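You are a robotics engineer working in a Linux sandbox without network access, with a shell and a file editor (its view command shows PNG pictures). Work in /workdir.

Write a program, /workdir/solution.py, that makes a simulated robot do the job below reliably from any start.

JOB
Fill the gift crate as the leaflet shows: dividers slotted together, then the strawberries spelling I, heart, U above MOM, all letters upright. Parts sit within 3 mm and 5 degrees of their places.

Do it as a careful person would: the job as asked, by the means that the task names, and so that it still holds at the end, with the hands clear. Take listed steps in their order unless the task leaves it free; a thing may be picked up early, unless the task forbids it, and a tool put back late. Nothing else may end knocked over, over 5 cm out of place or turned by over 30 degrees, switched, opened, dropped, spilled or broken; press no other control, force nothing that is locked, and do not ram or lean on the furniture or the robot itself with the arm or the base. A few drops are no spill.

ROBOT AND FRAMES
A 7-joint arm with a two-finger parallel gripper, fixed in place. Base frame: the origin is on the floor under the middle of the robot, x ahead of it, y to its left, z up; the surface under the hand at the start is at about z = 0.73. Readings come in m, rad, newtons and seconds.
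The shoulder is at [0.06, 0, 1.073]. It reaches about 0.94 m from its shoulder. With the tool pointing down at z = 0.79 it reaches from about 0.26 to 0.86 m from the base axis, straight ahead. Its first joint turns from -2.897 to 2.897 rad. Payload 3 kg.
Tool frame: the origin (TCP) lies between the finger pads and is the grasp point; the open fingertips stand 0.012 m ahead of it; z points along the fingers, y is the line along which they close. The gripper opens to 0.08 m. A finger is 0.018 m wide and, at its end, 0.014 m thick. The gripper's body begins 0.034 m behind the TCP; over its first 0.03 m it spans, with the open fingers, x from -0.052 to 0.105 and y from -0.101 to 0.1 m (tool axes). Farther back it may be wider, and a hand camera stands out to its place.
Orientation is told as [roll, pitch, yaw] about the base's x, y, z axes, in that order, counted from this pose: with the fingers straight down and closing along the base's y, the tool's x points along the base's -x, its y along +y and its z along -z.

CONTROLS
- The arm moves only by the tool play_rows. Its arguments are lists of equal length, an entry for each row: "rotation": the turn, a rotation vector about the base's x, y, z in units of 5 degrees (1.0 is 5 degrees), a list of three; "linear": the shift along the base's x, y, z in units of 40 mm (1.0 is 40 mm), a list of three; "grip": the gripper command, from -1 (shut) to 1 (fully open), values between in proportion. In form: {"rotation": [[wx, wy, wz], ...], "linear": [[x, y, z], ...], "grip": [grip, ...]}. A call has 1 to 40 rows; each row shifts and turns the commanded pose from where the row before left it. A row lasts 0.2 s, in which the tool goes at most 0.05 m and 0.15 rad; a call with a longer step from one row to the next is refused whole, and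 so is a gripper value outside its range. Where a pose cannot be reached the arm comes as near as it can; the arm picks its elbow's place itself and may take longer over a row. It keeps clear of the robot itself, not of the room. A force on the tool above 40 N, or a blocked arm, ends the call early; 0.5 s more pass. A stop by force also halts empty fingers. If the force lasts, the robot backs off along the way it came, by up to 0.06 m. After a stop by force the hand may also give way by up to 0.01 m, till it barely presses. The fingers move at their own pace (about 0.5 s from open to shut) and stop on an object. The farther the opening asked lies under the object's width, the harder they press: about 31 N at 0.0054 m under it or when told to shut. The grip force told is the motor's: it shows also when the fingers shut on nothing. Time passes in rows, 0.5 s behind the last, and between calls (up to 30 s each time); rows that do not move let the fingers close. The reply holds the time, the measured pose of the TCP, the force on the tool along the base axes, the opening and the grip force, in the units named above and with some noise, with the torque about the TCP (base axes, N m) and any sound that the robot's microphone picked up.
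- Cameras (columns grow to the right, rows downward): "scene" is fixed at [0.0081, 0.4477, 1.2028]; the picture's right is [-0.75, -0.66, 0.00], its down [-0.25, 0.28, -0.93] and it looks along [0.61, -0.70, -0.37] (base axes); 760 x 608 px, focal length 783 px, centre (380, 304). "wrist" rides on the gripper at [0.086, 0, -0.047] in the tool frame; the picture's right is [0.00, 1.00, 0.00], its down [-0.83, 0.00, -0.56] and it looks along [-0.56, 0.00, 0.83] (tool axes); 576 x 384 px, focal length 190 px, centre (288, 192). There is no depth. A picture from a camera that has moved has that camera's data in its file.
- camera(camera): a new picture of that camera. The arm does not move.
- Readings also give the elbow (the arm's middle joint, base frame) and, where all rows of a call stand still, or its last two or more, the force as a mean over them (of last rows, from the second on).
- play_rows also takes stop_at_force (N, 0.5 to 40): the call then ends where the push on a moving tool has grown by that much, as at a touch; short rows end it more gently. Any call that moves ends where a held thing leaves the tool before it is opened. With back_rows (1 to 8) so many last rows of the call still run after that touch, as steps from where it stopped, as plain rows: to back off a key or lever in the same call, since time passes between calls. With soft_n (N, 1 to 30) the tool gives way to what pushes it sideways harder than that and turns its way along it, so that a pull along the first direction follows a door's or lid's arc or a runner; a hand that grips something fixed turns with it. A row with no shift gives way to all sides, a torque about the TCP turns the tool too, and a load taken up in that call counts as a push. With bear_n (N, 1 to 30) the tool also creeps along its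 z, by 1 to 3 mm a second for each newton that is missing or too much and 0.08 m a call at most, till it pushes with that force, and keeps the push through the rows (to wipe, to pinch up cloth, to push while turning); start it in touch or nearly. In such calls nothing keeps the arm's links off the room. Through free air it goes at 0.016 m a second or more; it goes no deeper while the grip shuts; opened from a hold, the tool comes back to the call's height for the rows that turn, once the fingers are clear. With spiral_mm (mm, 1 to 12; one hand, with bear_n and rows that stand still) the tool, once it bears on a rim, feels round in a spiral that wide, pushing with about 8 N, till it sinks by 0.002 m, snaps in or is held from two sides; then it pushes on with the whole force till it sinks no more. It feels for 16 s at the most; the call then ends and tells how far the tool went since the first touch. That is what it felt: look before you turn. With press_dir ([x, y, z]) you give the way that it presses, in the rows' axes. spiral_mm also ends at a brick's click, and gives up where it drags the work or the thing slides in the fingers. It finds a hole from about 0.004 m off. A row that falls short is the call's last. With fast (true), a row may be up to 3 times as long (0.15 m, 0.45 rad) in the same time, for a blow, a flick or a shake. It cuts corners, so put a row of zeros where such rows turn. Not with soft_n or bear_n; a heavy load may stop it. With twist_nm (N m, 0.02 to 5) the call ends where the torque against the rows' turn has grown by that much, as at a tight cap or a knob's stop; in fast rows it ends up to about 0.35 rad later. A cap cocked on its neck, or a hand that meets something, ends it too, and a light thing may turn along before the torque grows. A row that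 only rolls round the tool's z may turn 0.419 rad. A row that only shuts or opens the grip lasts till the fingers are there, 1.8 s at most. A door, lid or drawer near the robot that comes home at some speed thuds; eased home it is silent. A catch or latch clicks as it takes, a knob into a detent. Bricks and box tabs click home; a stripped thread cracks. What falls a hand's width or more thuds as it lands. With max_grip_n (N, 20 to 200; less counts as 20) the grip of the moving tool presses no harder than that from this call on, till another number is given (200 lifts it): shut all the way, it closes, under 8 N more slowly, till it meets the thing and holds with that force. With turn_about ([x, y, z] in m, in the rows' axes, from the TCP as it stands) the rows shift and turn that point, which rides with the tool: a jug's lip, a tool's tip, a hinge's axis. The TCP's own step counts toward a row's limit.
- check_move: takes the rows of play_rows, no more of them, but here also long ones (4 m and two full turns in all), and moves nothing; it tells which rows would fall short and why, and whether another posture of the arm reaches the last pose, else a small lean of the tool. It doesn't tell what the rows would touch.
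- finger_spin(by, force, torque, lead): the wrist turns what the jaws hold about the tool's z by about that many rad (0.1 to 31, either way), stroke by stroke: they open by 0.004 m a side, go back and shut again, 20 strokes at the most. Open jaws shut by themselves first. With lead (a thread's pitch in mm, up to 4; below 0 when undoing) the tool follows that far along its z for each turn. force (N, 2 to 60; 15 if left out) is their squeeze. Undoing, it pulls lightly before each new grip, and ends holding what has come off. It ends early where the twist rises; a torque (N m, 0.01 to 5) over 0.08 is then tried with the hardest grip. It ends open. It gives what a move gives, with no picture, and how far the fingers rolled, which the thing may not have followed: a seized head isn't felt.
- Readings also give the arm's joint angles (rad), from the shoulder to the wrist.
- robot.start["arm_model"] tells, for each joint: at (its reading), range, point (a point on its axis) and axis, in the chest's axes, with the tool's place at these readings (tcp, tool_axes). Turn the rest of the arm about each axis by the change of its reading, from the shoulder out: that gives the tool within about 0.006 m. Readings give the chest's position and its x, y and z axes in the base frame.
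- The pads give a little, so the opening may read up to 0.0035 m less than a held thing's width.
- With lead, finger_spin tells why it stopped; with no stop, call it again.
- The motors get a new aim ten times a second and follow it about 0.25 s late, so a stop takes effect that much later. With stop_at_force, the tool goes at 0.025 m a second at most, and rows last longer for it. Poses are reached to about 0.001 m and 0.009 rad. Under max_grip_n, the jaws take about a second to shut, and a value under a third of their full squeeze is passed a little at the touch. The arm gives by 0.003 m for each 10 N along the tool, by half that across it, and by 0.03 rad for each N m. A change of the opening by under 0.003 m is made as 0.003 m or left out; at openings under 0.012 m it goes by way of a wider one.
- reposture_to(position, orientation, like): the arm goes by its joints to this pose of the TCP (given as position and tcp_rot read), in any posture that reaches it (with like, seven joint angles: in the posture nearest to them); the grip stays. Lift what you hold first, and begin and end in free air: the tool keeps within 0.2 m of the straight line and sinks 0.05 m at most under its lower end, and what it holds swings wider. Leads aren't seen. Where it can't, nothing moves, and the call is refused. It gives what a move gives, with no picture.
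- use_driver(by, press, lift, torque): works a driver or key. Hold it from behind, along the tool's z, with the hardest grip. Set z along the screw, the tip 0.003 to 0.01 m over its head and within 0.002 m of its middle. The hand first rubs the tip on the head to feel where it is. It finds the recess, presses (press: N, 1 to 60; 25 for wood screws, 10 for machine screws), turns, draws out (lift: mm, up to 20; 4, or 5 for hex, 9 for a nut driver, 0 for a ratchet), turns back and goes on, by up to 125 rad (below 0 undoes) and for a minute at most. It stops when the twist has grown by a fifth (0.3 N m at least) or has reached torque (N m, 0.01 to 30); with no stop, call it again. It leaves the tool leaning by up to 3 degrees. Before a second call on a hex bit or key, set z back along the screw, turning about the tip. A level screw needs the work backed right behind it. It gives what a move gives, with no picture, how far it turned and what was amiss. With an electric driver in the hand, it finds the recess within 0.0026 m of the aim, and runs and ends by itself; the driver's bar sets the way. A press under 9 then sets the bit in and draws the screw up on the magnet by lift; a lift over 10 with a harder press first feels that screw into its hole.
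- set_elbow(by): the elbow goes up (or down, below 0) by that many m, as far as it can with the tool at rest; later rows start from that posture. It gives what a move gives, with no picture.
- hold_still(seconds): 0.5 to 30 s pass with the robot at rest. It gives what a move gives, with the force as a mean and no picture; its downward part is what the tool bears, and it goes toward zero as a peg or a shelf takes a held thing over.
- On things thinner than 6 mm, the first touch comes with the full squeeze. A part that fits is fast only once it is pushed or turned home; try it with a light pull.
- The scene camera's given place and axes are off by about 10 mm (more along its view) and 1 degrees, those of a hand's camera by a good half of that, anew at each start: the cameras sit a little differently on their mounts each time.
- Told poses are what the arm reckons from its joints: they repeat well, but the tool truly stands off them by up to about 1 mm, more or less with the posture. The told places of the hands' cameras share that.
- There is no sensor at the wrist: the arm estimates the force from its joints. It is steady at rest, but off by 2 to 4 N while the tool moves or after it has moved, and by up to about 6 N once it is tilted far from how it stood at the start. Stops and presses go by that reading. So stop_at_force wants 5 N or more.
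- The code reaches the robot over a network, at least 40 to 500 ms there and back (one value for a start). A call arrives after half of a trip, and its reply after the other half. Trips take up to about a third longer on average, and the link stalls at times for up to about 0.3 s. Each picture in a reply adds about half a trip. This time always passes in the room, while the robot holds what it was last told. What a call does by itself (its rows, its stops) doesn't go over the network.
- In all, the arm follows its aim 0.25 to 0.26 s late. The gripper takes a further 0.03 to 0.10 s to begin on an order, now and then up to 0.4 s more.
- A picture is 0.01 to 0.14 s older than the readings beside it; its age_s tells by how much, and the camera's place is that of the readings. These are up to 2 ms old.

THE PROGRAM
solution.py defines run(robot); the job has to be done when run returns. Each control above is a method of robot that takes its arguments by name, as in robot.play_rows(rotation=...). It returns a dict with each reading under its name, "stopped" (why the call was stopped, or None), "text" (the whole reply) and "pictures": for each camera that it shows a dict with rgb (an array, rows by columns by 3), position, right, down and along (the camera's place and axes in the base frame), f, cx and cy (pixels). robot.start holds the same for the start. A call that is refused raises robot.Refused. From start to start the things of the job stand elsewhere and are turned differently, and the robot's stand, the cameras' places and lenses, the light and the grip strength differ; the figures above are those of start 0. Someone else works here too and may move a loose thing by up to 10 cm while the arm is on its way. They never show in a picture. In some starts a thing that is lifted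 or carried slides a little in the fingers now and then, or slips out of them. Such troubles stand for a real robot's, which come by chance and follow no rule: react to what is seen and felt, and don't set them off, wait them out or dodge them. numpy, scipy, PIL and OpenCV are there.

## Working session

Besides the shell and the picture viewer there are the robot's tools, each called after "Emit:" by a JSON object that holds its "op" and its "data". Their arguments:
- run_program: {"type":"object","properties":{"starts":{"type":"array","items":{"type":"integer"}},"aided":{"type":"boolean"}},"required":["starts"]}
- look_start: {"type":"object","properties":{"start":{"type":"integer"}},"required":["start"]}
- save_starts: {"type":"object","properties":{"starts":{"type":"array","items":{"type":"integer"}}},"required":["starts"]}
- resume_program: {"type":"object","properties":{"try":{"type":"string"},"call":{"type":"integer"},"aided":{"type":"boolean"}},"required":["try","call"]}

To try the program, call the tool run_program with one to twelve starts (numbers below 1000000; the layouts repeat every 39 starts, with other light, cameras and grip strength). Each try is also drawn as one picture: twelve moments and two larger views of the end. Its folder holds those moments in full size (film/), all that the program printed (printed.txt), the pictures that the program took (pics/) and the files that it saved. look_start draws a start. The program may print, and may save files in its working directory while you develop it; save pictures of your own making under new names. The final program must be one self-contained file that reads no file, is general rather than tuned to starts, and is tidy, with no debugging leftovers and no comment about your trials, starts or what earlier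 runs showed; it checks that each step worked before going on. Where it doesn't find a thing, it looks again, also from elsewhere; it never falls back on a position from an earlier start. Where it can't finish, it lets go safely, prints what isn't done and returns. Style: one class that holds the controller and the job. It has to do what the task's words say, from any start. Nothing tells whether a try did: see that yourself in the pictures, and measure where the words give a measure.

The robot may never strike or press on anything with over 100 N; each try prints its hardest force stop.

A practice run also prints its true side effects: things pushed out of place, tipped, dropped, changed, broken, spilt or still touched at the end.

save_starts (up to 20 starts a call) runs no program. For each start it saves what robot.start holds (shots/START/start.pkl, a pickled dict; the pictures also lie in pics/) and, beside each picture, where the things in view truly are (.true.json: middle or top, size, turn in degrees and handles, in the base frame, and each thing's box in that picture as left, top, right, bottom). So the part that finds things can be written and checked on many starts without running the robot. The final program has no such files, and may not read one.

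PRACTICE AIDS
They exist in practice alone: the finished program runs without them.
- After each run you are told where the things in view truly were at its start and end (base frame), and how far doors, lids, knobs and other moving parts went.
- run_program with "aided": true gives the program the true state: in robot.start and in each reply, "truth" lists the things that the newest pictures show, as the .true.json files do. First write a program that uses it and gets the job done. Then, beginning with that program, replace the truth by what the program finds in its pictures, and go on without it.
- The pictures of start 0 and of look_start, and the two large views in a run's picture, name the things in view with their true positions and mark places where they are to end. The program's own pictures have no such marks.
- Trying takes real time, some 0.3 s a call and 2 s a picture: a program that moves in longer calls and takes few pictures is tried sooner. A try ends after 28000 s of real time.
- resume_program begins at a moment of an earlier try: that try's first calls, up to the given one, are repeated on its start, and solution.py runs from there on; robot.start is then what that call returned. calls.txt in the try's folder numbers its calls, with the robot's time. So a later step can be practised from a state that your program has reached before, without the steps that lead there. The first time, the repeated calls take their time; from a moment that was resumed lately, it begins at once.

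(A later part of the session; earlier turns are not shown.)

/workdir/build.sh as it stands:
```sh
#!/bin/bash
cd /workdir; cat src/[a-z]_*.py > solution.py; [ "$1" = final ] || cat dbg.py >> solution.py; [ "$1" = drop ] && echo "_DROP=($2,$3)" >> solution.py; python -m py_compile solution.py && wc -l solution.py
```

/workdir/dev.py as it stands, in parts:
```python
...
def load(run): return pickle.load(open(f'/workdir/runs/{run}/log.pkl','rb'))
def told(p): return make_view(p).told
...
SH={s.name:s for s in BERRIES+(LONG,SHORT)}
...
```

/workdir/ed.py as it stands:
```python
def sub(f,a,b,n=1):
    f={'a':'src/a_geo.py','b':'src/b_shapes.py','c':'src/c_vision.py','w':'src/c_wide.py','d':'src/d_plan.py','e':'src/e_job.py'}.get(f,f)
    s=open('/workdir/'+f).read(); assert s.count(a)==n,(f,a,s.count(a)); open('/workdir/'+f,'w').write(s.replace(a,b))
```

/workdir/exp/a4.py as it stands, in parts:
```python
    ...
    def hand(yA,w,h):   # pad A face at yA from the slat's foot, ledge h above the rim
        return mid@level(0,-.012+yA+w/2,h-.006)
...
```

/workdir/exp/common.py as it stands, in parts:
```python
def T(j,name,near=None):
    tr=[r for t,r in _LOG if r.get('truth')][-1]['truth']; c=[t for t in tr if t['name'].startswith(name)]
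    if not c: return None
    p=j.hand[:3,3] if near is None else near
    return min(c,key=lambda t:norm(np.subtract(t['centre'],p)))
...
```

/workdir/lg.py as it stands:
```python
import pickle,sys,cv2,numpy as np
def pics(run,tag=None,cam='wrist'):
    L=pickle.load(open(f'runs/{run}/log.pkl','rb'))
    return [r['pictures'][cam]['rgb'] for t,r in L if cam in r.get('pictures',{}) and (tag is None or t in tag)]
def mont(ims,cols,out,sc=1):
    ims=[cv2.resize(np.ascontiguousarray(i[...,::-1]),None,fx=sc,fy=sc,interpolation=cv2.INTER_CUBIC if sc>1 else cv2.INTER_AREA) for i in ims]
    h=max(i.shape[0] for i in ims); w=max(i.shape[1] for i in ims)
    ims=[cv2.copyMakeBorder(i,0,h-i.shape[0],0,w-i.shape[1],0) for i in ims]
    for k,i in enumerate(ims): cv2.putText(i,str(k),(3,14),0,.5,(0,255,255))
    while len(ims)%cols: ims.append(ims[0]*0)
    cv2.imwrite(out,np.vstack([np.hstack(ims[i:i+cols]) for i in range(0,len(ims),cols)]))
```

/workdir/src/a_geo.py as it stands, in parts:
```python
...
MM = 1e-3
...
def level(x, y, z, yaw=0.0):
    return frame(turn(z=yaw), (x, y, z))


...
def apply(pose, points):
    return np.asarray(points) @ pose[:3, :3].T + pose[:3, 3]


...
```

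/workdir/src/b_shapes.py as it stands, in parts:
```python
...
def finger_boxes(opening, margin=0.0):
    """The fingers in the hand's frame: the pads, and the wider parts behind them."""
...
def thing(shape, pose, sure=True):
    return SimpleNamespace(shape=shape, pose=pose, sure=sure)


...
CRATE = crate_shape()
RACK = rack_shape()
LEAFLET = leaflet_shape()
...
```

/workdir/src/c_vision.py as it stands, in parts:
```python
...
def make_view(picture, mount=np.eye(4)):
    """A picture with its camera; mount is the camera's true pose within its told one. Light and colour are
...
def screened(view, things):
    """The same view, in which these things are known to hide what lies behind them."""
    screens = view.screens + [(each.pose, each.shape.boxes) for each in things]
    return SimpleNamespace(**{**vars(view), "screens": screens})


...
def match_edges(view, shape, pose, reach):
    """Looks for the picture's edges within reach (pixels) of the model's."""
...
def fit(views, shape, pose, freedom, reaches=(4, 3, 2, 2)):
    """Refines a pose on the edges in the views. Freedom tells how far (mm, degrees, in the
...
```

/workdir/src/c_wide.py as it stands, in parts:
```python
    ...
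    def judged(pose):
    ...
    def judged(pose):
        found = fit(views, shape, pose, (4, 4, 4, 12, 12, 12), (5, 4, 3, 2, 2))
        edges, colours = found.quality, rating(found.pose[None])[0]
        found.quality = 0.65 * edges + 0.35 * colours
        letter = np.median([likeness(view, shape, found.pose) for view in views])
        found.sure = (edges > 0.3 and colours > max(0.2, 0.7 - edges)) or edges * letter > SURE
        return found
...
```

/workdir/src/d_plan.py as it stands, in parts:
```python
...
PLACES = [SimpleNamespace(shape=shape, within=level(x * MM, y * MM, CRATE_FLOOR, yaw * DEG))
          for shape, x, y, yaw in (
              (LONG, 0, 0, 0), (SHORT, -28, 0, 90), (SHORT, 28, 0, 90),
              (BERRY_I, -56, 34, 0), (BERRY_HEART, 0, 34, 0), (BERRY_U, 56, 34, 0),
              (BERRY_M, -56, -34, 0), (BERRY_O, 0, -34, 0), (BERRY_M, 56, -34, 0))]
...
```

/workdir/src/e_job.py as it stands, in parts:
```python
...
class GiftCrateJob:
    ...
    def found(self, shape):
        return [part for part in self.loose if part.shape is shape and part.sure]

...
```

```bash
cd /workdir && cat > t44.py <<'E'
from dev import *
import sys
finds,helds=pickle.load(open('divs.pkl','rb'))
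def mk(c):
    out=[]
    for p,st in c['pics']:
        v=make_view(p,st['mount']); v.hand=v.told@inv(c['nominal']); v.screens=[(v.hand,finger_boxes(st['width'],MM))]; v.state=st
        out.append(screened(v,[thing(LEAFLET,st['leaflet'])] if st['leaflet'] is not None else []))
    return out
SH.update(crate=CRATE,rack=RACK,leaflet=LEAFLET)
def err(pose,sh,T): return float((apply(pose,sh.middle)-T['centre'])@pose[:3,0]*1e3)
def lengthwise(views,shape,pose,ret=False):
    shifts=np.arange(-10,10.1,1)*MM; cross=np.abs(shape.directions[:,0])<.5
    sub=SimpleNamespace(**{**vars(shape),'points':shape.points[cross],'directions':shape.directions[cross]})
    sc=[]
    for s in shifts:
        ms=[match_edges(v,sub,pose@level(s,0,0),2) for v in views]
        g=np.concatenate([m.weights*np.exp(-(m.offsets/.8)**2) for m in ms]); sc.append(g.sum()/max(len(g),20))
    sc=np.array(sc)
    return shifts,sc
if __name__=='__main__':
  R=[]
  for c in finds:
    r=c['r']; sh=SH[r['guess'][0]]; known=[thing(SH[n],p) for n,p in r['known']]
    V=[screened(v,known) for v in mk(c)]; s,sc=lengthwise(V,sh,r['pose']); e=err(r['pose'],sh,c['T']); b=sc.argmax()
    R.append(('f',c['run'],c['k'],sh.name[:5],e,e+s[b]*1e3,sc[10],sc[b],sc[np.abs(s*1e3+e).argmin()],c['T']['tilt'],c['T']['centre'][2]))
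  for c in helds:
    v=mk(c)[0]; st=v.state; sh=SH[st['held'][0]]; pose=v.hand@st['held'][1]
    v=screened(v,[thing(CRATE,st['crate'])]+[thing(PLACES[i].shape,st['crate']@PLACES[i].within) for i in st['filled']])
    pose=fit([v],sh,pose,(0.4, 1, 1, 0.3, 0.4, 1),(3,2,2,2)).pose
    s,sc=lengthwise([v],sh,pose); e=err(pose,sh,c['T']); b=sc.argmax()
    R.append(('h',c['run'],c['k'],sh.name[:5],e,e+s[b]*1e3,sc[10],sc[b],sc[np.abs(s*1e3+e).argmin()],c['T']['tilt'],c['T']['centre'][2]))
  pickle.dump(R,open('R.pkl','wb'))
  for kind in 'fh':
    A=np.array([r[4:6] for r in R if r[0]==kind]); print(kind,len(A),'|e|>2.5 before/after',(np.abs(A)>2.5).sum(0),'rms',np.sqrt((A**2).mean(0)))
  for r in R:
    if max(abs(r[4]),abs(r[5]))>2.5: print(r[0],r[1],r[2],r[3],'e %.1f -> %.1f  s0 %.2f best %.2f true %.2f tilt %d z %.3f'%r[4:])
E
python t44.py
```

```text
f 220 |e|>2.5 before/after [7 4] rms [1.20853828 1.0902419 ]
h 217 |e|>2.5 before/after [22 25] rms [1.69492236 2.68680136]
f 030_start128 20 short e -0.1 -> -6.1  s0 0.18 best 0.35 true 0.18 tilt 0 z 0.748
f 043_start1067 26 short e 0.3 -> 4.3  s0 0.24 best 0.45 true 0.24 tilt 0 z 0.748
f 044_start1010 28 short e 5.1 -> -0.9  s0 0.41 best 0.66 true 0.54 tilt 0 z 0.748
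f 059_start22 34 short e 6.3 -> 6.3  s0 0.57 best 0.57 true 0.36 tilt 0 z 0.748
f 059_start22 40 short e 5.6 -> 0.6  s0 0.41 best 0.67 true 0.57 tilt 10 z 0.761
f 059_start22 46 short e 6.3 -> 0.3  s0 0.47 best 0.59 true 0.59 tilt 10 z 0.761
f 059_start22 52 short e 5.8 -> -0.2  s0 0.47 best 0.60 true 0.60 tilt 10 z 0.761
f 059_start22 58 short e 3.1 -> -0.9  s0 0.53 best 0.60 true 0.56 tilt 10 z 0.761
f 059_start22 76 short e -6.0 -> 2.0  s0 0.34 best 0.69 true 0.59 tilt 0 z 0.748
f 059_start22 88 short e -0.2 -> -7.2  s0 0.45 best 0.50 true 0.45 tilt 0 z 0.748
h 030_start125 17 short e -1.6 -> -3.6  s0 0.51 best 0.53 true 0.28 tilt 0 z 0.780
h 031_start122 25 short e -2.5 -> -2.5  s0 0.85 best 0.85 true 0.34 tilt 0 z 0.779
h 031_start129 13 long  e 0.6 -> -4.4  s0 0.33 best 0.37 true 0.31 tilt 0 z 0.780
h 034_start141 18 short e -2.5 -> -1.5  s0 0.26 best 0.29 true 0.17 tilt 4 z 0.777
h 034_start141 23 short e -2.4 -> -3.4  s0 0.28 best 0.41 true 0.21 tilt 0 z 0.779
h 034_start143 18 short e -3.8 -> -3.8  s0 0.29 best 0.29 true 0.06 tilt 0 z 0.779
h 034_start143 23 short e -3.6 -> -3.6  s0 0.28 best 0.28 true 0.02 tilt 0 z 0.779
h 034_start144 16 long  e -1.8 -> -11.8  s0 0.01 best 0.09 true 0.00 tilt 1 z 0.776
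h 034_start144 21 short e -0.4 -> 9.6  s0 0.04 best 0.17 true 0.04 tilt 0 z 0.780
h 034_start145 23 short e -1.7 -> -3.7  s0 0.25 best 0.33 true 0.12 tilt 2 z 0.779
h 043_start1014 31 short e 1.2 -> 5.2  s0 0.14 best 0.36 true 0.13 tilt 0 z 0.780
h 043_start1153 31 short e -2.6 -> -1.6  s0 0.51 best 0.59 true 0.39 tilt 0 z 0.780
h 043_start144 18 short e -0.3 -> 8.7  s0 0.08 best 0.24 true 0.08 tilt 0 z 0.779
h 043_start144 23 short e -0.1 -> 2.9  s0 0.28 best 0.29 true 0.28 tilt 1 z 0.779
h 059_start14 36 short e 0.3 -> 10.3  s0 0.18 best 0.29 true 0.18 tilt 3 z 0.775
h 059_start15 36 short e -2.6 -> -2.6  s0 0.62 best 0.62 true 0.16 tilt 0 z 0.779
h 059_start21 37 short e -3.0 -> -3.0  s0 0.54 best 0.54 true 0.28 tilt 0 z 0.779
h 059_start21 42 short e -3.0 -> -3.0  s0 0.35 best 0.35 true 0.21 tilt 8 z 0.775
h 059_start21 43 short e -2.5 -> -2.5  s0 0.59 best 0.59 true 0.27 tilt 0 z 0.780
h 059_start21 48 short e -2.7 -> -2.7  s0 0.64 best 0.64 true 0.30 tilt 0 z 0.780
h 059_start22 36 short e 6.6 -> 13.6  s0 0.25 best 0.48 true 0.44 tilt 1 z 0.759
h 059_start22 37 short e 6.2 -> -1.8  s0 0.44 best 0.67 true 0.42 tilt 0 z 0.780
h 059_start22 42 short e 4.0 -> 14.0  s0 0.16 best 0.33 true 0.14 tilt 10 z 0.773
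h 059_start22 43 short e 4.5 -> -2.5  s0 0.36 best 0.55 true 0.43 tilt 2 z 0.780
h 059_start22 48 short e 5.4 -> -0.6  s0 0.15 best 0.49 true 0.25 tilt 10 z 0.773
h 059_start22 49 short e 6.3 -> 0.3  s0 0.46 best 0.63 true 0.63 tilt 2 z 0.780
h 059_start22 54 short e 5.4 -> -4.6  s0 0.32 best 0.47 true 0.37 tilt 10 z 0.773
h 059_start22 55 short e 5.0 -> 5.0  s0 0.48 best 0.48 true 0.39 tilt 3 z 0.780
h 059_start22 60 short e 3.7 -> 13.7  s0 0.21 best 0.39 true 0.11 tilt 10 z 0.773
h 059_start22 61 short e 3.9 -> -0.1  s0 0.44 best 0.58 true 0.58 tilt 3 z 0.780
h 059_start22 78 short e -5.3 -> -13.3  s0 0.44 best 0.53 true 0.28 tilt 0 z 0.760
h 059_start22 79 short e -5.1 -> 0.9  s0 0.50 best 0.56 true 0.39 tilt 0 z 0.781
```

```bash
cd /workdir && cat > p62.py <<'E'
from ed import sub
sub('w','''def divider_judge(''','''def slid_lengthwise(views, shape, pose):
    """A divider's long edges don't tell where along them it lies; its ends and notches do."""
    across = np.abs(shape.directions[:, 0]) < 0.5
    ends = SimpleNamespace(**{**vars(shape), "points": shape.points[across], "directions": shape.directions[across]})

    def merit(shift):
        matches = [match_edges(view, ends, pose @ level(shift, 0, 0), 2) for view in views]
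        good = np.concatenate([each.weights * np.exp(-(each.offsets / 0.8) ** 2) for each in matches])
        return good.sum() / max(len(good), 20) - 0.06 * bool(shift)
    return pose @ level(max(np.arange(-8, 9) * MM, key=merit), 0, 0)


def divider_judge(''')
sub('w','''            found = judged(flipped)
    return found''','''            found = judged(flipped)
        found.pose = slid_lengthwise(views, shape, found.pose)
    return found''')
sub('d','max(0, abs(shift[0]) - 5 * MM)','max(0, abs(shift[0]) - 12 * MM)')
sub('d','abs(feet[:, 0].sum()) < 12 * MM','abs(feet[:, 0].mean()) < 12 * MM')
E
PYTHONPATH=. python p62.py; cat > t45.py <<'E'
from t44 import *
A=[]
for c in finds:
    r=c['r']; sh=SH[r['guess'][0]]; known=[thing(SH[n],p) for n,p in r['known']]
    V=[screened(v,known) for v in mk(c)]; p=slid_lengthwise(V,sh,r['pose']); e0,e1=err(r['pose'],sh,c['T']),err(p,sh,c['T'])
    slotted=abs(c['T']['centre'][2]-.748)<.002 and c['T']['tilt']<3
    A.append((slotted,e0,e1))
    if abs(e0-e1)>.1 and not slotted: print(c['run'],c['k'],'%.1f -> %.1f'%(e0,e1),c['T']['tilt'],c['T']['centre'][2])
A=np.array(A)
for s in (0,1): B=A[A[:,0]==s,1:]; print(s,len(B),np.sqrt((B**2).mean(0)),np.abs(B).max(0))
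E
python t45.py; ./tr.sh 059_start14 12 200 | grep -v 'plan_grip\|enclose\|^[0-9/]* = [-0]' | cut -c1-150 | head -90
```

```text
059_start22 40 5.6 -> 0.6 10 0.761
059_start22 46 6.3 -> 0.3 10 0.761
059_start22 52 5.8 -> -0.2 10 0.761
059_start22 58 3.1 -> -0.9 10 0.761
0 27 [2.15834513 0.67049478] [6.30328975 1.47222878]
1 193 [1.00657424 1.00553393] [6.32835639 6.32835639]
236
57/22 search_for(long)
59/23 see_dividers (long<764 97 738> q0.83, short<723 97 738> q0.86, short<683 97 738> q0.97)
61/24 see_dividers (long<761 96 738> q0.91, short<721 96 738> q0.83, short<681 97 738> q0.93)
61/24 is_seated False off 267.9mm 85.9deg rel [-23.5, -267.2, 0.6, -94.1]
63/25 see_part long<761 96 739 y89 t0> q0.97 TRUTH d[0.2, 1.0, 1.1] tilt0 dyaw-0
66/25 grip(long<761 96 739 y89 t0> q0.91, faces c0 o22 <761 93 763 y89 t0>)
68/25 insert_divider(0)
70/26 see_held long<754 -171 769 y3 t0> q0.76 inhand [3.1, 0.2, -23.2, -0.0, 0.1, -0.1] TRUTH d[1.1, 1.0, 1.9] tilt0 dyaw-0
80/29 = long<755 -171 736 y3 t0> q0.95 TRUTH d[0.5, 1.7, 0.7] tilt0 dyaw-1
80/29 is_seated True off 0.2mm 0.3deg rel [0.5, -0.1, 0.2, -180.0]
80/29 fill(1)
80/29 is_seated False off 268.8mm 3.8deg rel [-269.6, -47.1, 0.7, 176.2]
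82/30 see_part short<718 96 738 y89 t0> q0.97 TRUTH d[-0.1, 1.0, 0.7] tilt0 dyaw-0
85/30 grip(short<718 96 738 y89 t0> q0.83, faces c0 o22 <719 113 762 y89 t0>)
87/30 insert_divider(1)
89/31 see_held short<782 -168 769 y93 t0> q0.90 inhand [-17.0, 0.2, -23.2, -0.0, 0.1, -0.1] TRUTH d[0.5, 1.2, 1.4] tilt0 dyaw0
99/34 = short<783 -168 737 y93 t0> q0.92 TRUTH d[0.7, 1.8, 1.0] tilt0 dyaw-1
99/34 is_seated True off 0.4mm 0.5deg rel [0.5, 0.2, 0.2, 179.8]
99/34 fill(2)
99/34 is_seated False off 267.3mm 3.9deg rel [-270.5, -29.8, 0.8, 176.1]
101/35 see_part short<677 96 738 y89 t0> q0.94 TRUTH d[0.5, 1.0, 0.9] tilt0 dyaw-0
104/35 grip(short<677 96 738 y89 t0> q0.93, faces c0 o22 <677 113 763 y89 t0>)
106/35 insert_divider(2)
108/36 see_held short<726 -169 765 y93 t4> q0.77 inhand [-15.6, 0.2, -26.3, -0.0, -3.8, -0.2] TRUTH d[0.7, 1.8, 2.8] tilt3 dyaw-1
118/39 = short<727 -174 736 y93 t0> q0.91 TRUTH d[0.7, 1.6, 0.8] tilt0 dyaw-0
118/39 is_seated True off 0.2mm 0.1deg rel [-0.7, 0.0, 0.2, -179.9]
118/39 fill(3)
118/39 search_for(I)
120/40 see_berries (U<778 -325 730> q0.96, O<777 -468 730> q0.92, heart<696 -366 731> q0.90, M<616 -325 729> q0.90, M<776 -395 733> q0.89, I<695 -466 
122/41 see_berries (U<778 -324 734> q0.98, M<778 -394 734> q0.97, O<778 -465 732> q0.96, I<697 -465 732> q0.95, heart<698 -366 733> q0.94, M<616 -325 
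122/41 is_seated False off 286.5mm 100.3deg rel [133.7, 253.7, -1.6, 100.3]
124/42 see_part I<697 -464 735 y-77 t1> q0.90 TRUTH d[0.9, 0.5, 1.3] tilt0 dyaw-1
127/42 grip(I<697 -464 735 y-77 t1> q0.95, across c5 o50 <704 -463 762 y12 t5>)
129/42 set_berry(3)
131/43 see_held I<814 -203 779 y-176 t0> q0.79 inhand [-0.6, -9.5, -27.5, -3.6, 0.2, 0.3] TRUTH d[0.6, 0.8, 0.6] tilt1 dyaw-1
141/46 = I<814 -202 736 y-176 t0> q0.81 TRUTH d[1.3, 1.3, 0.8] tilt0 dyaw-1
141/46 is_seated False off 2.1mm 0.1deg rel [1.9, -0.9, 0.0, 0.1]
141/46 nudge(I<814 -202 736 y-176 t0> q0.81, 3)
143/47 see_part I<814 -202 736 y-176 t0> q0.81 TRUTH d[1.3, 1.3, 0.8] tilt0 dyaw-1
157/50 = I<816 -203 736 y-172 t0> q0.82 TRUTH d[1.1, 1.8, 0.8] tilt0 dyaw-1
157/50 is_seated False off 5.0mm 3.9deg rel [-5.0, -0.2, 0.0, 3.9]
157/50 nudge(I<816 -203 736 y-172 t0> q0.82, 3)
159/51 see_part I<816 -203 736 y-172 t0> q0.82 TRUTH d[1.1, 1.8, 0.8] tilt0 dyaw-1
173/54 = I<811 -204 736 y-175 t0> q0.81 TRUTH d[0.7, 1.9, 0.6] tilt0 dyaw-1
173/54 is_seated True off 0.6mm 0.8deg rel [0.1, 0.6, 0.0, 0.8]
173/54 fill(4)
173/54 is_seated False off 169.2mm 177.6deg rel [67.3, 155.7, -1.5, 177.6]
175/55 see_part heart<697 -366 735 y0 t0> q0.75 TRUTH d[1.0, -0.6, 1.4] tilt0 dyaw-1
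178/55 grip(heart<697 -366 735 y0 t0> q0.94, across c1 o50 <697 -358 762 y90 t0>)
180/55 set_berry(4)
182/56 see_held heart<756 -207 779 y-175 t0> q0.71 inhand [-0.4, -8.9, -27.3, 0.0, -0.2, 0.2] TRUTH d[0.2, 1.2, -0.2] tilt0 dyaw-1
192/59 = heart<754 -207 736 y-175 t0> q0.82 TRUTH d[0.8, 2.1, 0.4] tilt0 dyaw-1
192/59 is_seated True off 1.3mm 0.6deg rel [1.1, 0.7, 0.0, 0.6]
192/59 fill(5)
192/59 is_seated False off 138.1mm 93.5deg rel [-71.3, 118.2, -1.6, 93.5]
194/60 see_part U<777 -324 734 y-82 t0> q0.91 TRUTH d[0.1, 0.6, 1.8] tilt0 dyaw-1
197/60 grip(U<777 -324 734 y-82 t0> q0.98, across c5 o50 <784 -323 762 y7 t5>)
199/60 set_berry(5)
201/61 see_held U<698 -210 778 y-172 t1> q0.56 inhand [-0.0, -10.5, -28.3, -4.7, 0.9, 4.4] TRUTH d[1.5, -1.7, -1.3] tilt0 dyaw-11
211/64 = U<697 -208 736 y-165 t0> q0.88 TRUTH d[0.6, 1.4, 1.5] tilt0 dyaw-1
211/64 is_seated False off 3.7mm 10.5deg rel [2.5, -2.7, 0.0, 10.5]
211/64 nudge(U<697 -208 736 y-165 t0> q0.88, 5)
213/65 see_part U<697 -208 736 y-165 t0> q0.88 TRUTH d[0.6, 1.4, 1.5] tilt0 dyaw-1
227/68 = U<699 -212 736 y-176 t0> q0.90 TRUTH d[0.8, 1.9, 1.2] tilt0 dyaw-1
227/68 is_seated True off 1.0mm 0.2deg rel [0.6, 0.8, 0.0, 0.2]
227/68 fill(6)
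227/68 is_seated False off 269.5mm 119.9deg rel [203.2, 177.0, -5.8, 119.9]
229/69 see_part M<617 -328 730 y-57 t0> q0.91 TRUTH d[0.6, 0.0, 0.8] tilt0 dyaw-1
232/69 grip(M<617 -328 730 y-57 t0> q0.90, across c0 o50 <623 -324 757 y32 t0>)
234/69 set_berry(6)
236/70 see_held M<808 -137 780 y-176 t1> q0.80 inhand [-0.5, -8.8, -27.6, 0.3, -0.2, -0.2] TRUTH d[0.3, 0.8, -0.3] tilt1 dyaw-1
246/73 = M<807 -135 736 y-176 t0> q0.86 TRUTH d[1.0, 2.1, 0.5] tilt0 dyaw-0
246/73 is_seated True off 0.1mm 0.3deg rel [-0.1, 0.0, 0.0, 0.3]
246/73 fill(7)
246/73 is_seated False off 327.5mm 107.2deg rel [-6.9, 327.3, -2.1, 107.2]
248/74 see_part O<777 -465 735 y-68 t1> q0.85 TRUTH d[1.5, -1.2, 1.3] tilt0 dyaw-0
251/74 grip(O<777 -465 735 y-68 t1> q0.96, across c53 o50 <780 -461 765 y24 t24>)
253/74 park(7)
263/77 is_seated False off 344.9mm 10.3deg rel [195.2, 284.5, -2.5, 10.3]
265/78 see_part O<574 -435 730 y-166 t0> q0.94 TRUTH d[1.5, 1.4, 0.1] tilt0 dyaw-1
268/78 grip(O<574 -435 730 y-166 t0> q0.94, across c1 o50 <576 -443 757 y-76 t0>)
270/78 set_berry(7)
272/79 see_held O<751 -139 778 y-175 t0> q0.75 inhand [-0.9, -7.3, -27.7, 0.2, 0.9, 0.3] TRUTH d[0.8, 0.5, -0.8] tilt0 dyaw-1
282/82 = O<750 -138 736 y-176 t0> q0.78 TRUTH d[0.5, 2.0, 0.2] tilt0 dyaw-0
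282/82 is_seated True off 1.1mm 0.1deg rel [0.9, -0.6, 0.0, 0.1]
282/82 fill(8)
282/82 is_seated False off 264.6mm 73.9deg rel [-66.7, 256.3, -0.0, 73.9]
284/83 see_part M<776 -394 734 y-103 t0> q0.86 TRUTH d[-0.4, -0.0, 0.3] tilt0 dyaw-1
287/83 grip(M<776 -394 734 y-103 t0> q0.97, across c12 o50 <783 -395 763 y-12 t11>)
```

```bash
cd /workdir && rm divs.pkl; ./build.sh final && python lint.py | grep -v shadows; awk 'length>120' solution.py; cp solution.py old/solution_final2.py
```

```text
2046 solution.py
unused method __init__
unused fn run
```

Emit:
{"op": "run_program", "data": {"starts": [209,212,213,214,215,216,217,218,219,220,221,222], "aided": false}}

```text
start 209: the program ran to its end; ended at 844 s after 370 calls; force stops 0; side effects: none; picture: runs/061_start209/film.png
truly, at the start (base frame, m): gift crate middle [0.715, -0.168, 0.745], turned 4.0 degrees; long divider middle [0.761, 0.095, 0.75], turned -90.0 degrees; short divider middle [0.681, 0.095, 0.75], turned -90.0 degrees; short divider middle [0.721, 0.095, 0.75], turned -90.0 degrees; white letter strawberry middle [0.698, -0.464, 0.753], turned -76.0 degrees; red heart strawberry middle [0.696, -0.365, 0.753], turned 2.0 degrees; pink letter strawberry middle [0.778, -0.324, 0.752], turned -82.0 degrees; brown letter strawberry middle [0.778, -0.395, 0.753], turned -102.0 degrees; beige letter strawberry middle [0.778, -0.464, 0.753], turned -68.0 degrees; brown letter strawberry middle [0.617, -0.328, 0.749], turned -56.0 degrees; baking tray middle [0.736, -0.395, 0.735], turned -90.0 degrees
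truly, at the end (base frame, m): gift crate middle [0.715, -0.165, 0.745], turned 5.0 degrees; long divider middle [0.715, -0.165, 0.748], turned 5.0 degrees; short divider middle [0.687, -0.168, 0.748], turned -85.0 degrees; short divider middle [0.743, -0.163, 0.748], turned -85.0 degrees; white letter strawberry middle [0.774, -0.197, 0.755], turned -175.0 degrees; red heart strawberry middle [0.718, -0.201, 0.755], turned -174.0 degrees; pink letter strawberry middle [0.663, -0.205, 0.754], turned -174.0 degrees; brown letter strawberry middle [0.657, -0.137, 0.755], turned -174.0 degrees; beige letter strawberry middle [0.712, -0.134, 0.755], turned -175.0 degrees; brown letter strawberry middle [0.767, -0.128, 0.755], turned -175.0 degrees; baking tray middle [0.736, -0.395, 0.735], turned -90.0 degrees; crate leaflet middle [0.994, -0.063, 0.863], turned -90.0 degrees; divider rack middle [0.72, 0.095, 0.738], turned -90.0 degrees
long divider: it slipped out of the fingers
long divider: it slipped out of the fingers
berry M: it slipped out of the fingers
berry M: it slipped out of the fingers
The crate is filled.

start 212: the program ran to its end; ended at 803 s after 348 calls; force stops 0; side effects: none; picture: runs/061_start212/film.png
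truly, at the start (base frame, m): gift crate middle [0.62, -0.203, 0.745], turned -89.0 degrees; long divider middle [0.664, 0.042, 0.75], turned -81.0 degrees; short divider middle [0.585, 0.03, 0.75], turned -81.0 degrees; short divider middle [0.625, 0.036, 0.75], turned -81.0 degrees; white letter strawberry middle [0.517, -0.452, 0.749], turned 143.0 degrees; red heart strawberry middle [0.514, -0.341, 0.749], turned -103.0 degrees; pink letter strawberry middle [0.681, -0.361, 0.752], turned -80.0 degrees; brown letter strawberry middle [0.684, -0.432, 0.753], turned -100.0 degrees; beige letter strawberry middle [0.7, -0.517, 0.753], turned -46.0 degrees; brown letter strawberry middle [0.592, -0.375, 0.753], turned 98.0 degrees; divider rack middle [0.625, 0.036, 0.738], turned -81.0 degrees
truly, at the end (base frame, m): gift crate middle [0.622, -0.199, 0.745], turned -89.0 degrees; long divider middle [0.622, -0.198, 0.748], turned -89.0 degrees; short divider middle [0.621, -0.171, 0.748], turned -179.0 degrees; short divider middle [0.622, -0.226, 0.748], turned -179.0 degrees; white letter strawberry middle [0.657, -0.142, 0.755], turned -88.0 degrees; red heart strawberry middle [0.657, -0.197, 0.755], turned -86.0 degrees; pink letter strawberry middle [0.658, -0.253, 0.754], turned -87.0 degrees; brown letter strawberry middle [0.591, -0.256, 0.755], turned -88.0 degrees; beige letter strawberry middle [0.59, -0.199, 0.755], turned -90.0 degrees; brown letter strawberry middle [0.588, -0.143, 0.755], turned -88.0 degrees; crate leaflet middle [0.888, -0.228, 0.863], turned -101.0 degrees; divider rack middle [0.625, 0.036, 0.738], turned -81.0 degrees; baking tray middle [0.642, -0.433, 0.735], turned -88.0 degrees
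berry U: it is no longer where it was
berry U: it slipped out of the fingers
berry U: it slipped out of the fingers
berry U: it slipped out of the fingers
berry U: it slipped out of the fingers
The crate is filled.

start 213: the program ran to its end; ended at 690 s after 341 calls; force stops 0; side effects: none; picture: runs/061_start213/film.png
truly, at the start (base frame, m): gift crate middle [0.544, 0.403, 0.745], turned 64.0 degrees; long divider middle [0.368, 0.645, 0.75], turned -21.0 degrees; short divider middle [0.339, 0.57, 0.75], turned -21.0 degrees; short divider middle [0.353, 0.607, 0.75], turned -21.0 degrees; white letter strawberry middle [0.76, 0.172, 0.753], turned -30.0 degrees; red heart strawberry middle [0.633, 0.256, 0.753], turned 67.0 degrees; pink letter strawberry middle [0.716, 0.327, 0.752], turned -36.0 degrees; brown letter strawberry middle [0.767, 0.278, 0.753], turned -56.0 degrees; beige letter strawberry middle [0.816, 0.229, 0.753], turned -22.0 degrees; brown letter strawberry middle [0.71, 0.221, 0.753], turned -39.0 degrees; baking tray middle [0.737, 0.248, 0.735], turned -44.0 degrees
truly, at the end (base frame, m): gift crate middle [0.547, 0.444, 0.745], turned 61.0 degrees; long divider middle [0.547, 0.443, 0.748], turned -119.0 degrees; short divider middle [0.561, 0.468, 0.748], turned -30.0 degrees; short divider middle [0.534, 0.419, 0.748], turned -29.0 degrees; white letter strawberry middle [0.604, 0.475, 0.755], turned -119.0 degrees; red heart strawberry middle [0.579, 0.426, 0.755], turned -119.0 degrees; pink letter strawberry middle [0.55, 0.378, 0.754], turned -118.0 degrees; brown letter strawberry middle [0.546, 0.509, 0.755], turned -118.0 degrees; beige letter strawberry middle [0.519, 0.459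, 0.755], turned -119.0 degrees; brown letter strawberry middle [0.49, 0.411, 0.755], turned -119.0 degrees; crate leaflet middle [0.731, 0.643, 0.863], turned -44.0 degrees; divider rack middle [0.354, 0.609, 0.738], turned -21.0 degrees; baking tray middle [0.737, 0.248, 0.735], turned -44.0 degrees
short divider: the crate came up with it
short divider: the crate came up with it
short divider: the crate came up with it
short divider: the crate came up with it
short divider: the crate came up with it
short divider: the crate came up with it
The crate is filled.

start 214: the program ran to its end; ended at 532 s after 268 calls; force stops 0; side effects: none; picture: runs/061_start214/film.png
truly, at the start (base frame, m): gift crate middle [0.617, -0.142, 0.745], turned 69.0 degrees; long divider middle [0.667, 0.088, 0.75], turned -113.0 degrees; short divider middle [0.594, 0.119, 0.75], turned -113.0 degrees; short divider middle [0.63, 0.104, 0.75], turned -113.0 degrees; white letter strawberry middle [0.617, -0.464, 0.753], turned -102.0 degrees; red heart strawberry middle [0.599, -0.328, 0.753], turned -110.0 degrees; pink letter strawberry middle [0.697, -0.312, 0.752], turned -164.0 degrees; brown letter strawberry middle [0.693, -0.4, 0.753], turned 155.0 degrees; beige letter strawberry middle [0.692, -0.485, 0.753], turned 92.0 degrees; brown letter strawberry middle [0.517, -0.329, 0.749], turned 8.0 degrees; divider rack middle [0.63, 0.104, 0.738], turned -113.0 degrees
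truly, at the end (base frame, m): gift crate middle [0.577, -0.111, 0.745], turned 68.0 degrees; long divider middle [0.578, -0.111, 0.748], turned -112.0 degrees; short divider middle [0.568, -0.138, 0.748], turned 158.0 degrees; short divider middle [0.588, -0.085, 0.748], turned 158.0 degrees; white letter strawberry middle [0.63, -0.072, 0.755], turned -112.0 degrees; red heart strawberry middle [0.609, -0.125, 0.755], turned -110.0 degrees; pink letter strawberry middle [0.589, -0.176, 0.754], turned -110.0 degrees; brown letter strawberry middle [0.527, -0.151, 0.755], turned -111.0 degrees; beige letter strawberry middle [0.548, -0.098, 0.755], turned -111.0 degrees; brown letter strawberry middle [0.568, -0.047, 0.755], turned -111.0 degrees; divider rack middle [0.631, 0.103, 0.738], turned -113.0 degrees; crate leaflet middle [0.914, -0.15, 0.863], turned -95.0 degrees; baking tray middle [0.638, -0.398, 0.735], turned -90.0 degrees
long divider: the views of the crate don't agree
berry U: it slipped out of the fingers
berry M: it slipped out of the fingers
The crate is filled.

start 215: the program ran to its end; ended at 493 s after 244 calls; force stops 0; side effects: none; picture: runs/061_start215/film.png
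truly, at the start (base frame, m): gift crate middle [0.585, -0.188, 0.745], turned -135.0 degrees; long divider middle [0.661, 0.045, 0.75], turned -90.0 degrees; short divider middle [0.581, 0.045, 0.75], turned -90.0 degrees; short divider middle [0.621, 0.045, 0.75], turned -90.0 degrees; white letter strawberry middle [0.526, -0.396, 0.749], turned -3.0 degrees; red heart strawberry middle [0.6, -0.386, 0.753], turned -115.0 degrees; pink letter strawberry middle [0.68, -0.393, 0.752], turned -87.0 degrees; brown letter strawberry middle [0.673, -0.463, 0.753], turned -107.0 degrees; beige letter strawberry middle [0.689, -0.531, 0.753], turned 99.0 degrees; brown letter strawberry middle [0.586, -0.462, 0.753], turned -1.0 degrees
truly, at the end (base frame, m): gift crate middle [0.587, -0.189, 0.745], turned -136.0 degrees; long divider middle [0.588, -0.189, 0.748], turned -136.0 degrees; short divider middle [0.608, -0.17, 0.748], turned 134.0 degrees; short divider middle [0.567, -0.209, 0.748], turned 134.0 degrees; white letter strawberry middle [0.653, -0.176, 0.755], turned -134.0 degrees; red heart strawberry middle [0.612, -0.215, 0.755], turned -136.0 degrees; pink letter strawberry middle [0.572, -0.253, 0.754], turned -136.0 degrees; brown letter strawberry middle [0.524, -0.205, 0.755], turned -136.0 degrees; beige letter strawberry middle [0.565, -0.165, 0.755], turned -135.0 degrees; brown letter strawberry middle [0.604, -0.127, 0.755], turned -137.0 degrees; divider rack middle [0.621, 0.045, 0.738], turned -90.0 degrees; crate leaflet middle [0.901, -0.163, 0.863], turned -93.0 degrees; baking tray middle [0.632, -0.459, 0.735], turned -96.0 degrees
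The crate is filled.

start 216: the program ran to its end; ended at 469 s after 255 calls; force stops 0; side effects: none; picture: runs/061_start216/film.png
truly, at the start (base frame, m): gift crate middle [0.741, 0.025, 0.745], turned -7.0 degrees; long divider middle [0.811, 0.256, 0.75], turned -80.0 degrees; short divider middle [0.733, 0.242, 0.75], turned -80.0 degrees; short divider middle [0.772, 0.249, 0.75], turned -80.0 degrees; white letter strawberry middle [0.754, -0.292, 0.753], turned -80.0 degrees; red heart strawberry middle [0.663, -0.185, 0.749], turned -10.0 degrees; pink letter strawberry middle [0.844, -0.159, 0.752], turned -86.0 degrees; brown letter strawberry middle [0.839, -0.229, 0.753], turned -106.0 degrees; beige letter strawberry middle [0.833, -0.298, 0.753], turned -72.0 degrees; brown letter strawberry middle [0.759, -0.223, 0.753], turned -89.0 degrees
truly, at the end (base frame, m): gift crate middle [0.744, 0.025, 0.745], turned -7.0 degrees; long divider middle [0.744, 0.025, 0.748], turned 173.0 degrees; short divider middle [0.716, 0.028, 0.748], turned -97.0 degrees; short divider middle [0.772, 0.022, 0.748], turned -97.0 degrees; white letter strawberry middle [0.692, 0.067, 0.755], turned -7.0 degrees; red heart strawberry middle [0.748, 0.061, 0.755], turned -7.0 degrees; pink letter strawberry middle [0.803, 0.053, 0.754], turned -8.0 degrees; brown letter strawberry middle [0.794, -0.015, 0.755], turned -7.0 degrees; beige letter strawberry middle [0.739, -0.007, 0.755], turned -6.0 degrees; brown letter strawberry middle [0.683, 0.0, 0.755], turned -7.0 degrees; divider rack middle [0.771, 0.249, 0.738], turned -79.0 degrees; crate leaflet middle [1.051, 0.032, 0.863], turned -98.0 degrees; baking tray middle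 [0.797, -0.226, 0.735], turned -94.0 degrees
The crate is filled.

start 217: the program ran to its end; ended at 567 s after 257 calls; force stops 0; side effects: none; picture: runs/061_start217/film.png
truly, at the start (base frame, m): gift crate middle [0.446, 0.487, 0.745], turned -125.0 degrees; long divider middle [0.342, 0.672, 0.75], turned -51.0 degrees; short divider middle [0.28, 0.622, 0.75], turned -51.0 degrees; short divider middle [0.311, 0.647, 0.75], turned -51.0 degrees; white letter strawberry middle [0.7, 0.226, 0.753], turned -37.0 degrees; red heart strawberry middle [0.658, 0.296, 0.753], turned 43.0 degrees; pink letter strawberry middle [0.674, 0.385, 0.752], turned -43.0 degrees; brown letter strawberry middle [0.718, 0.331, 0.753], turned -63.0 degrees; beige letter strawberry middle [0.762, 0.277, 0.753], turned -29.0 degrees; brown letter strawberry middle [0.588, 0.205, 0.749], turned -79.0 degrees; divider rack middle [0.311, 0.647, 0.738], turned -51.0 degrees
truly, at the end (base frame, m): gift crate middle [0.443, 0.493, 0.745], turned -125.0 degrees; long divider middle [0.444, 0.493, 0.748], turned -125.0 degrees; short divider middle [0.46, 0.516, 0.748], turned -35.0 degrees; short divider middle [0.428, 0.469, 0.748], turned -35.0 degrees; white letter strawberry middle [0.383, 0.468, 0.755], turned 54.0 degrees; red heart strawberry middle [0.415, 0.514, 0.755], turned 57.0 degrees; pink letter strawberry middle [0.447, 0.558, 0.754], turned 56.0 degrees; brown letter strawberry middle [0.438, 0.429, 0.755], turned 56.0 degrees; beige letter strawberry middle [0.47, 0.475, 0.755], turned 55.0 degrees; brown letter strawberry middle [0.502, 0.521, 0.755], turned 56.0 degrees; divider rack middle [0.311, 0.647, 0.738],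 turned -51.0 degrees; crate leaflet middle [0.664, 0.65, 0.863], turned -49.0 degrees; baking tray middle [0.686, 0.305, 0.735], turned -51.0 degrees
The crate is filled.

start 218: the program ran to its end; ended at 1448 s after 598 calls; force stops 0; side effects: none; picture: runs/061_start218/film.png
truly, at the start (base frame, m): gift crate middle [0.57, -0.15, 0.745], turned -12.0 degrees; long divider middle [0.661, 0.095, 0.75], turned -90.0 degrees; short divider middle [0.581, 0.095, 0.75], turned -90.0 degrees; short divider middle [0.621, 0.095, 0.75], turned -90.0 degrees; white letter strawberry middle [0.512, -0.408, 0.749], turned -154.0 degrees; red heart strawberry middle [0.607, -0.335, 0.753], turned -107.0 degrees; pink letter strawberry middle [0.687, -0.329, 0.752], turned -79.0 degrees; brown letter strawberry middle [0.691, -0.4, 0.753], turned -99.0 degrees; beige letter strawberry middle [0.719, -0.474, 0.753], turned -66.0 degrees; brown letter strawberry middle [0.623, -0.442, 0.753], turned -168.0 degrees; baking tray middle [0.65, -0.402, 0.735], turned -87.0 degrees
truly, at the end (base frame, m): gift crate middle [0.607, -0.121, 0.745], turned 168.0 degrees; long divider middle [0.607, -0.122, 0.748], turned -12.0 degrees; short divider middle [0.634, -0.127, 0.748], turned 78.0 degrees; short divider middle [0.579, -0.115, 0.748], turned 78.0 degrees; white letter strawberry middle [0.655, -0.168, 0.755], turned 170.0 degrees; red heart strawberry middle [0.599, -0.155, 0.755], turned 169.0 degrees; pink letter strawberry middle [0.544, -0.149, 0.754], turned -89.0 degrees; brown letter strawberry middle [0.668, -0.101, 0.755], turned 168.0 degrees; beige letter strawberry middle [0.612, -0.089, 0.755], turned 169.0 degrees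; brown letter strawberry middle [0.559, -0.079, 0.755], turned 169.0 degrees; divider rack middle [0.619, 0.095, 0.738], turned -91.0 degrees; crate leaflet middle [0.889, -0.148, 0.863], turned -87.0 degrees; baking tray middle [0.65, -0.408, 0.735], turned -85.0 degrees
berry U: it is no longer where it was
Not in place: berry U.

start 219: the program ran to its end; ended at 451 s after 239 calls; force stops 0; side effects: none; picture: runs/061_start219/film.png
truly, at the start (base frame, m): gift crate middle [0.487, 0.385, 0.745], turned 20.0 degrees; long divider middle [0.4, 0.605, 0.75], turned -45.0 degrees; short divider middle [0.344, 0.549, 0.75], turned -45.0 degrees; short divider middle [0.372, 0.577, 0.75], turned -45.0 degrees; white letter strawberry middle [0.738, 0.185, 0.753], turned -93.0 degrees; red heart strawberry middle [0.571, 0.237, 0.749], turned -136.0 degrees; pink letter strawberry middle [0.709, 0.351, 0.752], turned -39.0 degrees; brown letter strawberry middle [0.757, 0.299, 0.753], turned -59.0 degrees; beige letter strawberry middle [0.804, 0.248, 0.753], turned -25.0 degrees; brown letter strawberry middle [0.698, 0.245, 0.753], turned -42.0 degrees; divider rack middle [0.372, 0.577, 0.738], turned -45.0 degrees; baking tray middle [0.726, 0.271, 0.735], turned -47.0 degrees; crate leaflet middle [0.735, 0.626, 0.863], turned -40.0 degrees
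truly, at the end (base frame, m): gift crate middle [0.486, 0.39, 0.745], turned 20.0 degrees; long divider middle [0.487, 0.39, 0.748], turned -160.0 degrees; short divider middle [0.461, 0.38, 0.748], turned -70.0 degrees; short divider middle [0.513, 0.399, 0.748], turned -70.0 degrees; white letter strawberry middle [0.422, 0.403, 0.755], turned 21.0 degrees; red heart strawberry middle [0.474, 0.423, 0.755], turned 21.0 degrees; pink letter strawberry middle [0.527, 0.442, 0.754], turned 21.0 degrees; brown letter strawberry middle [0.551, 0.38, 0.755], turned 20.0 degrees; beige letter strawberry middle [0.498, 0.36, 0.755], turned 21.0 degrees; brown letter strawberry middle [0.447, 0.34, 0.755], turned 21.0 degrees; divider rack middle [0.372, 0.577, 0.738], turned -46.0 degrees; baking tray middle [0.726, 0.271, 0.735], turned -47.0 degrees; crate leaflet middle [0.735, 0.626, 0.863], turned -40.0 degrees
The crate is filled.

start 220: the program ran to its end; ended at 507 s after 259 calls; force stops 0; side effects: none; picture: runs/061_start220/film.png
truly, at the start (base frame, m): gift crate middle [0.616, -0.06, 0.745], turned 113.0 degrees; long divider middle [0.67, 0.179, 0.75], turned -100.0 degrees; short divider middle [0.592, 0.192, 0.75], turned -100.0 degrees; short divider middle [0.631, 0.186, 0.75], turned -100.0 degrees; white letter strawberry middle [0.597, -0.415, 0.753], turned -76.0 degrees; red heart strawberry middle [0.513, -0.267, 0.749], turned 60.0 degrees; pink letter strawberry middle [0.678, -0.275, 0.752], turned -82.0 degrees; brown letter strawberry middle [0.677, -0.345, 0.753], turned -102.0 degrees; beige letter strawberry middle [0.677, -0.414, 0.753], turned -68.0 degrees; brown letter strawberry middle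 [0.594, -0.291, 0.753], turned 164.0 degrees; baking tray middle [0.636, -0.345, 0.735], turned -90.0 degrees
truly, at the end (base frame, m): gift crate middle [0.62, -0.057, 0.745], turned 114.0 degrees; long divider middle [0.62, -0.057, 0.748], turned -66.0 degrees; short divider middle [0.631, -0.083, 0.748], turned -156.0 degrees; short divider middle [0.609, -0.032, 0.748], turned -156.0 degrees; white letter strawberry middle [0.63, 0.008, 0.755], turned -66.0 degrees; red heart strawberry middle [0.653, -0.044, 0.755], turned -67.0 degrees; pink letter strawberry middle [0.675, -0.093, 0.754], turned -66.0 degrees; brown letter strawberry middle [0.614, -0.121, 0.755], turned -67.0 degrees; beige letter strawberry middle [0.591, -0.07, 0.755], turned -67.0 degrees; brown letter strawberry middle [0.568, -0.02, 0.755], turned -66.0 degrees; crate leaflet middle [0.898, -0.112, 0.863], turned -86.0 degrees; divider rack middle [0.631, 0.186, 0.738], turned -100.0 degrees; baking tray middle [0.636, -0.345, 0.735], turned -90.0 degrees
The crate is filled.

start 221: the program ran to its end; ended at 424 s after 224 calls; force stops 0; side effects: none; picture: runs/061_start221/film.png
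truly, at the start (base frame, m): gift crate middle [0.449, 0.406, 0.745], turned 26.0 degrees; long divider middle [0.365, 0.641, 0.75], turned -45.0 degrees; short divider middle [0.308, 0.584, 0.75], turned -45.0 degrees; short divider middle [0.337, 0.612, 0.75], turned -45.0 degrees; white letter strawberry middle [0.716, 0.2, 0.753], turned -31.0 degrees; red heart strawberry middle [0.617, 0.298, 0.753], turned -65.0 degrees; pink letter strawberry middle [0.673, 0.355, 0.752], turned -37.0 degrees; brown letter strawberry middle [0.723, 0.306, 0.753], turned -57.0 degrees; beige letter strawberry middle [0.786, 0.247, 0.753], turned 116.0 degrees; brown letter strawberry middle [0.579, 0.222, 0.749], turned 139.0 degrees; divider rack middle [0.337, 0.612, 0.738], turned -45.0 degrees; crate leaflet middle [0.708, 0.582, 0.863], turned -41.0 degrees
truly, at the end (base frame, m): gift crate middle [0.449, 0.413, 0.745], turned 26.0 degrees; long divider middle [0.449, 0.413, 0.748], turned -154.0 degrees; short divider middle [0.424, 0.401, 0.748], turned -64.0 degrees; short divider middle [0.475, 0.425, 0.748], turned -64.0 degrees; white letter strawberry middle [0.383, 0.42, 0.755], turned 26.0 degrees; red heart strawberry middle [0.433, 0.446, 0.755], turned 27.0 degrees; pink letter strawberry middle [0.483, 0.47, 0.754], turned 27.0 degrees; brown letter strawberry middle [0.513, 0.409, 0.755], turned 27.0 degrees; beige letter strawberry middle [0.462, 0.384, 0.755], turned 26.0 degrees; brown letter strawberry middle [0.413, 0.36, 0.755], turned 26.0 degrees; divider rack middle [0.336, 0.612, 0.738], turned -45.0 degrees; crate leaflet middle [0.708, 0.582, 0.863], turned -41.0 degrees; baking tray middle [0.694, 0.276, 0.735], turned -45.0 degrees
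The crate is filled.

start 222: the program ran to its end; ended at 455 s after 207 calls; force stops 0; side effects: none; picture: runs/061_start222/film.png
truly, at the start (base frame, m): gift crate middle [0.634, -0.021, 0.745], turned 62.0 degrees; long divider middle [0.664, 0.206, 0.75], turned -91.0 degrees; short divider middle [0.584, 0.208, 0.75], turned -91.0 degrees; short divider middle [0.624, 0.207, 0.75], turned -91.0 degrees; white letter strawberry middle [0.512, -0.242, 0.749], turned -147.0 degrees; red heart strawberry middle [0.608, -0.234, 0.753], turned -108.0 degrees; pink letter strawberry middle [0.688, -0.231, 0.752], turned -80.0 degrees; brown letter strawberry middle [0.691, -0.301, 0.753], turned -100.0 degrees; beige letter strawberry middle [0.712, -0.373, 0.753], turned -62.0 degrees; brown letter strawberry middle [0.611, -0.304, 0.753], turned -83.0 degrees; divider rack middle [0.624, 0.207, 0.738], turned -91.0 degrees
truly, at the end (base frame, m): gift crate middle [0.639, -0.024, 0.745], turned 62.0 degrees; long divider middle [0.639, -0.023, 0.748], turned -118.0 degrees; short divider middle [0.625, -0.048, 0.748], turned 152.0 degrees; short divider middle [0.652, 0.001, 0.748], turned 152.0 degrees; white letter strawberry middle [0.695, 0.01, 0.755], turned -118.0 degrees; red heart strawberry middle [0.67, -0.041, 0.755], turned -118.0 degrees; pink letter strawberry middle [0.643, -0.09, 0.754], turned -118.0 degrees; brown letter strawberry middle [0.636, 0.041, 0.755], turned -117.0 degrees; beige letter strawberry middle [0.61, -0.008, 0.755], turned -119.0 degrees; brown letter strawberry middle [0.584, -0.058, 0.755], turned -117.0 degrees; crate leaflet middle [0.912, 0.006, 0.863], turned -95.0 degrees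; divider rack middle [0.624, 0.207, 0.738], turned -91.0 degrees; baking tray middle [0.649, -0.302, 0.735], turned -88.0 degrees
The crate is filled.
```

View /workdir/runs/061_start218/film.png

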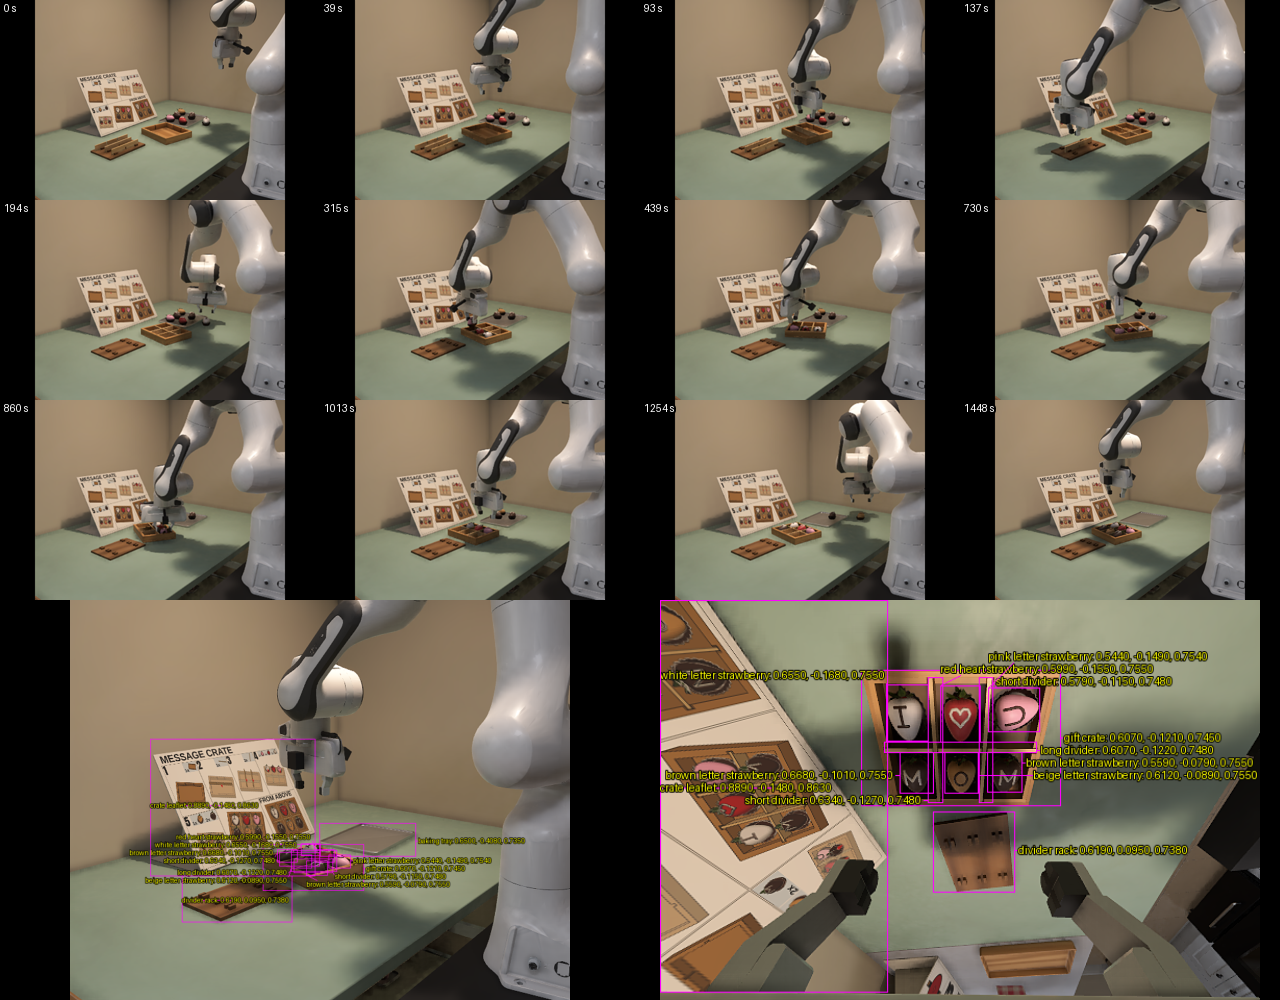

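```bash
cd /workdir && ./build.sh
```

```text
2142 solution.py
```

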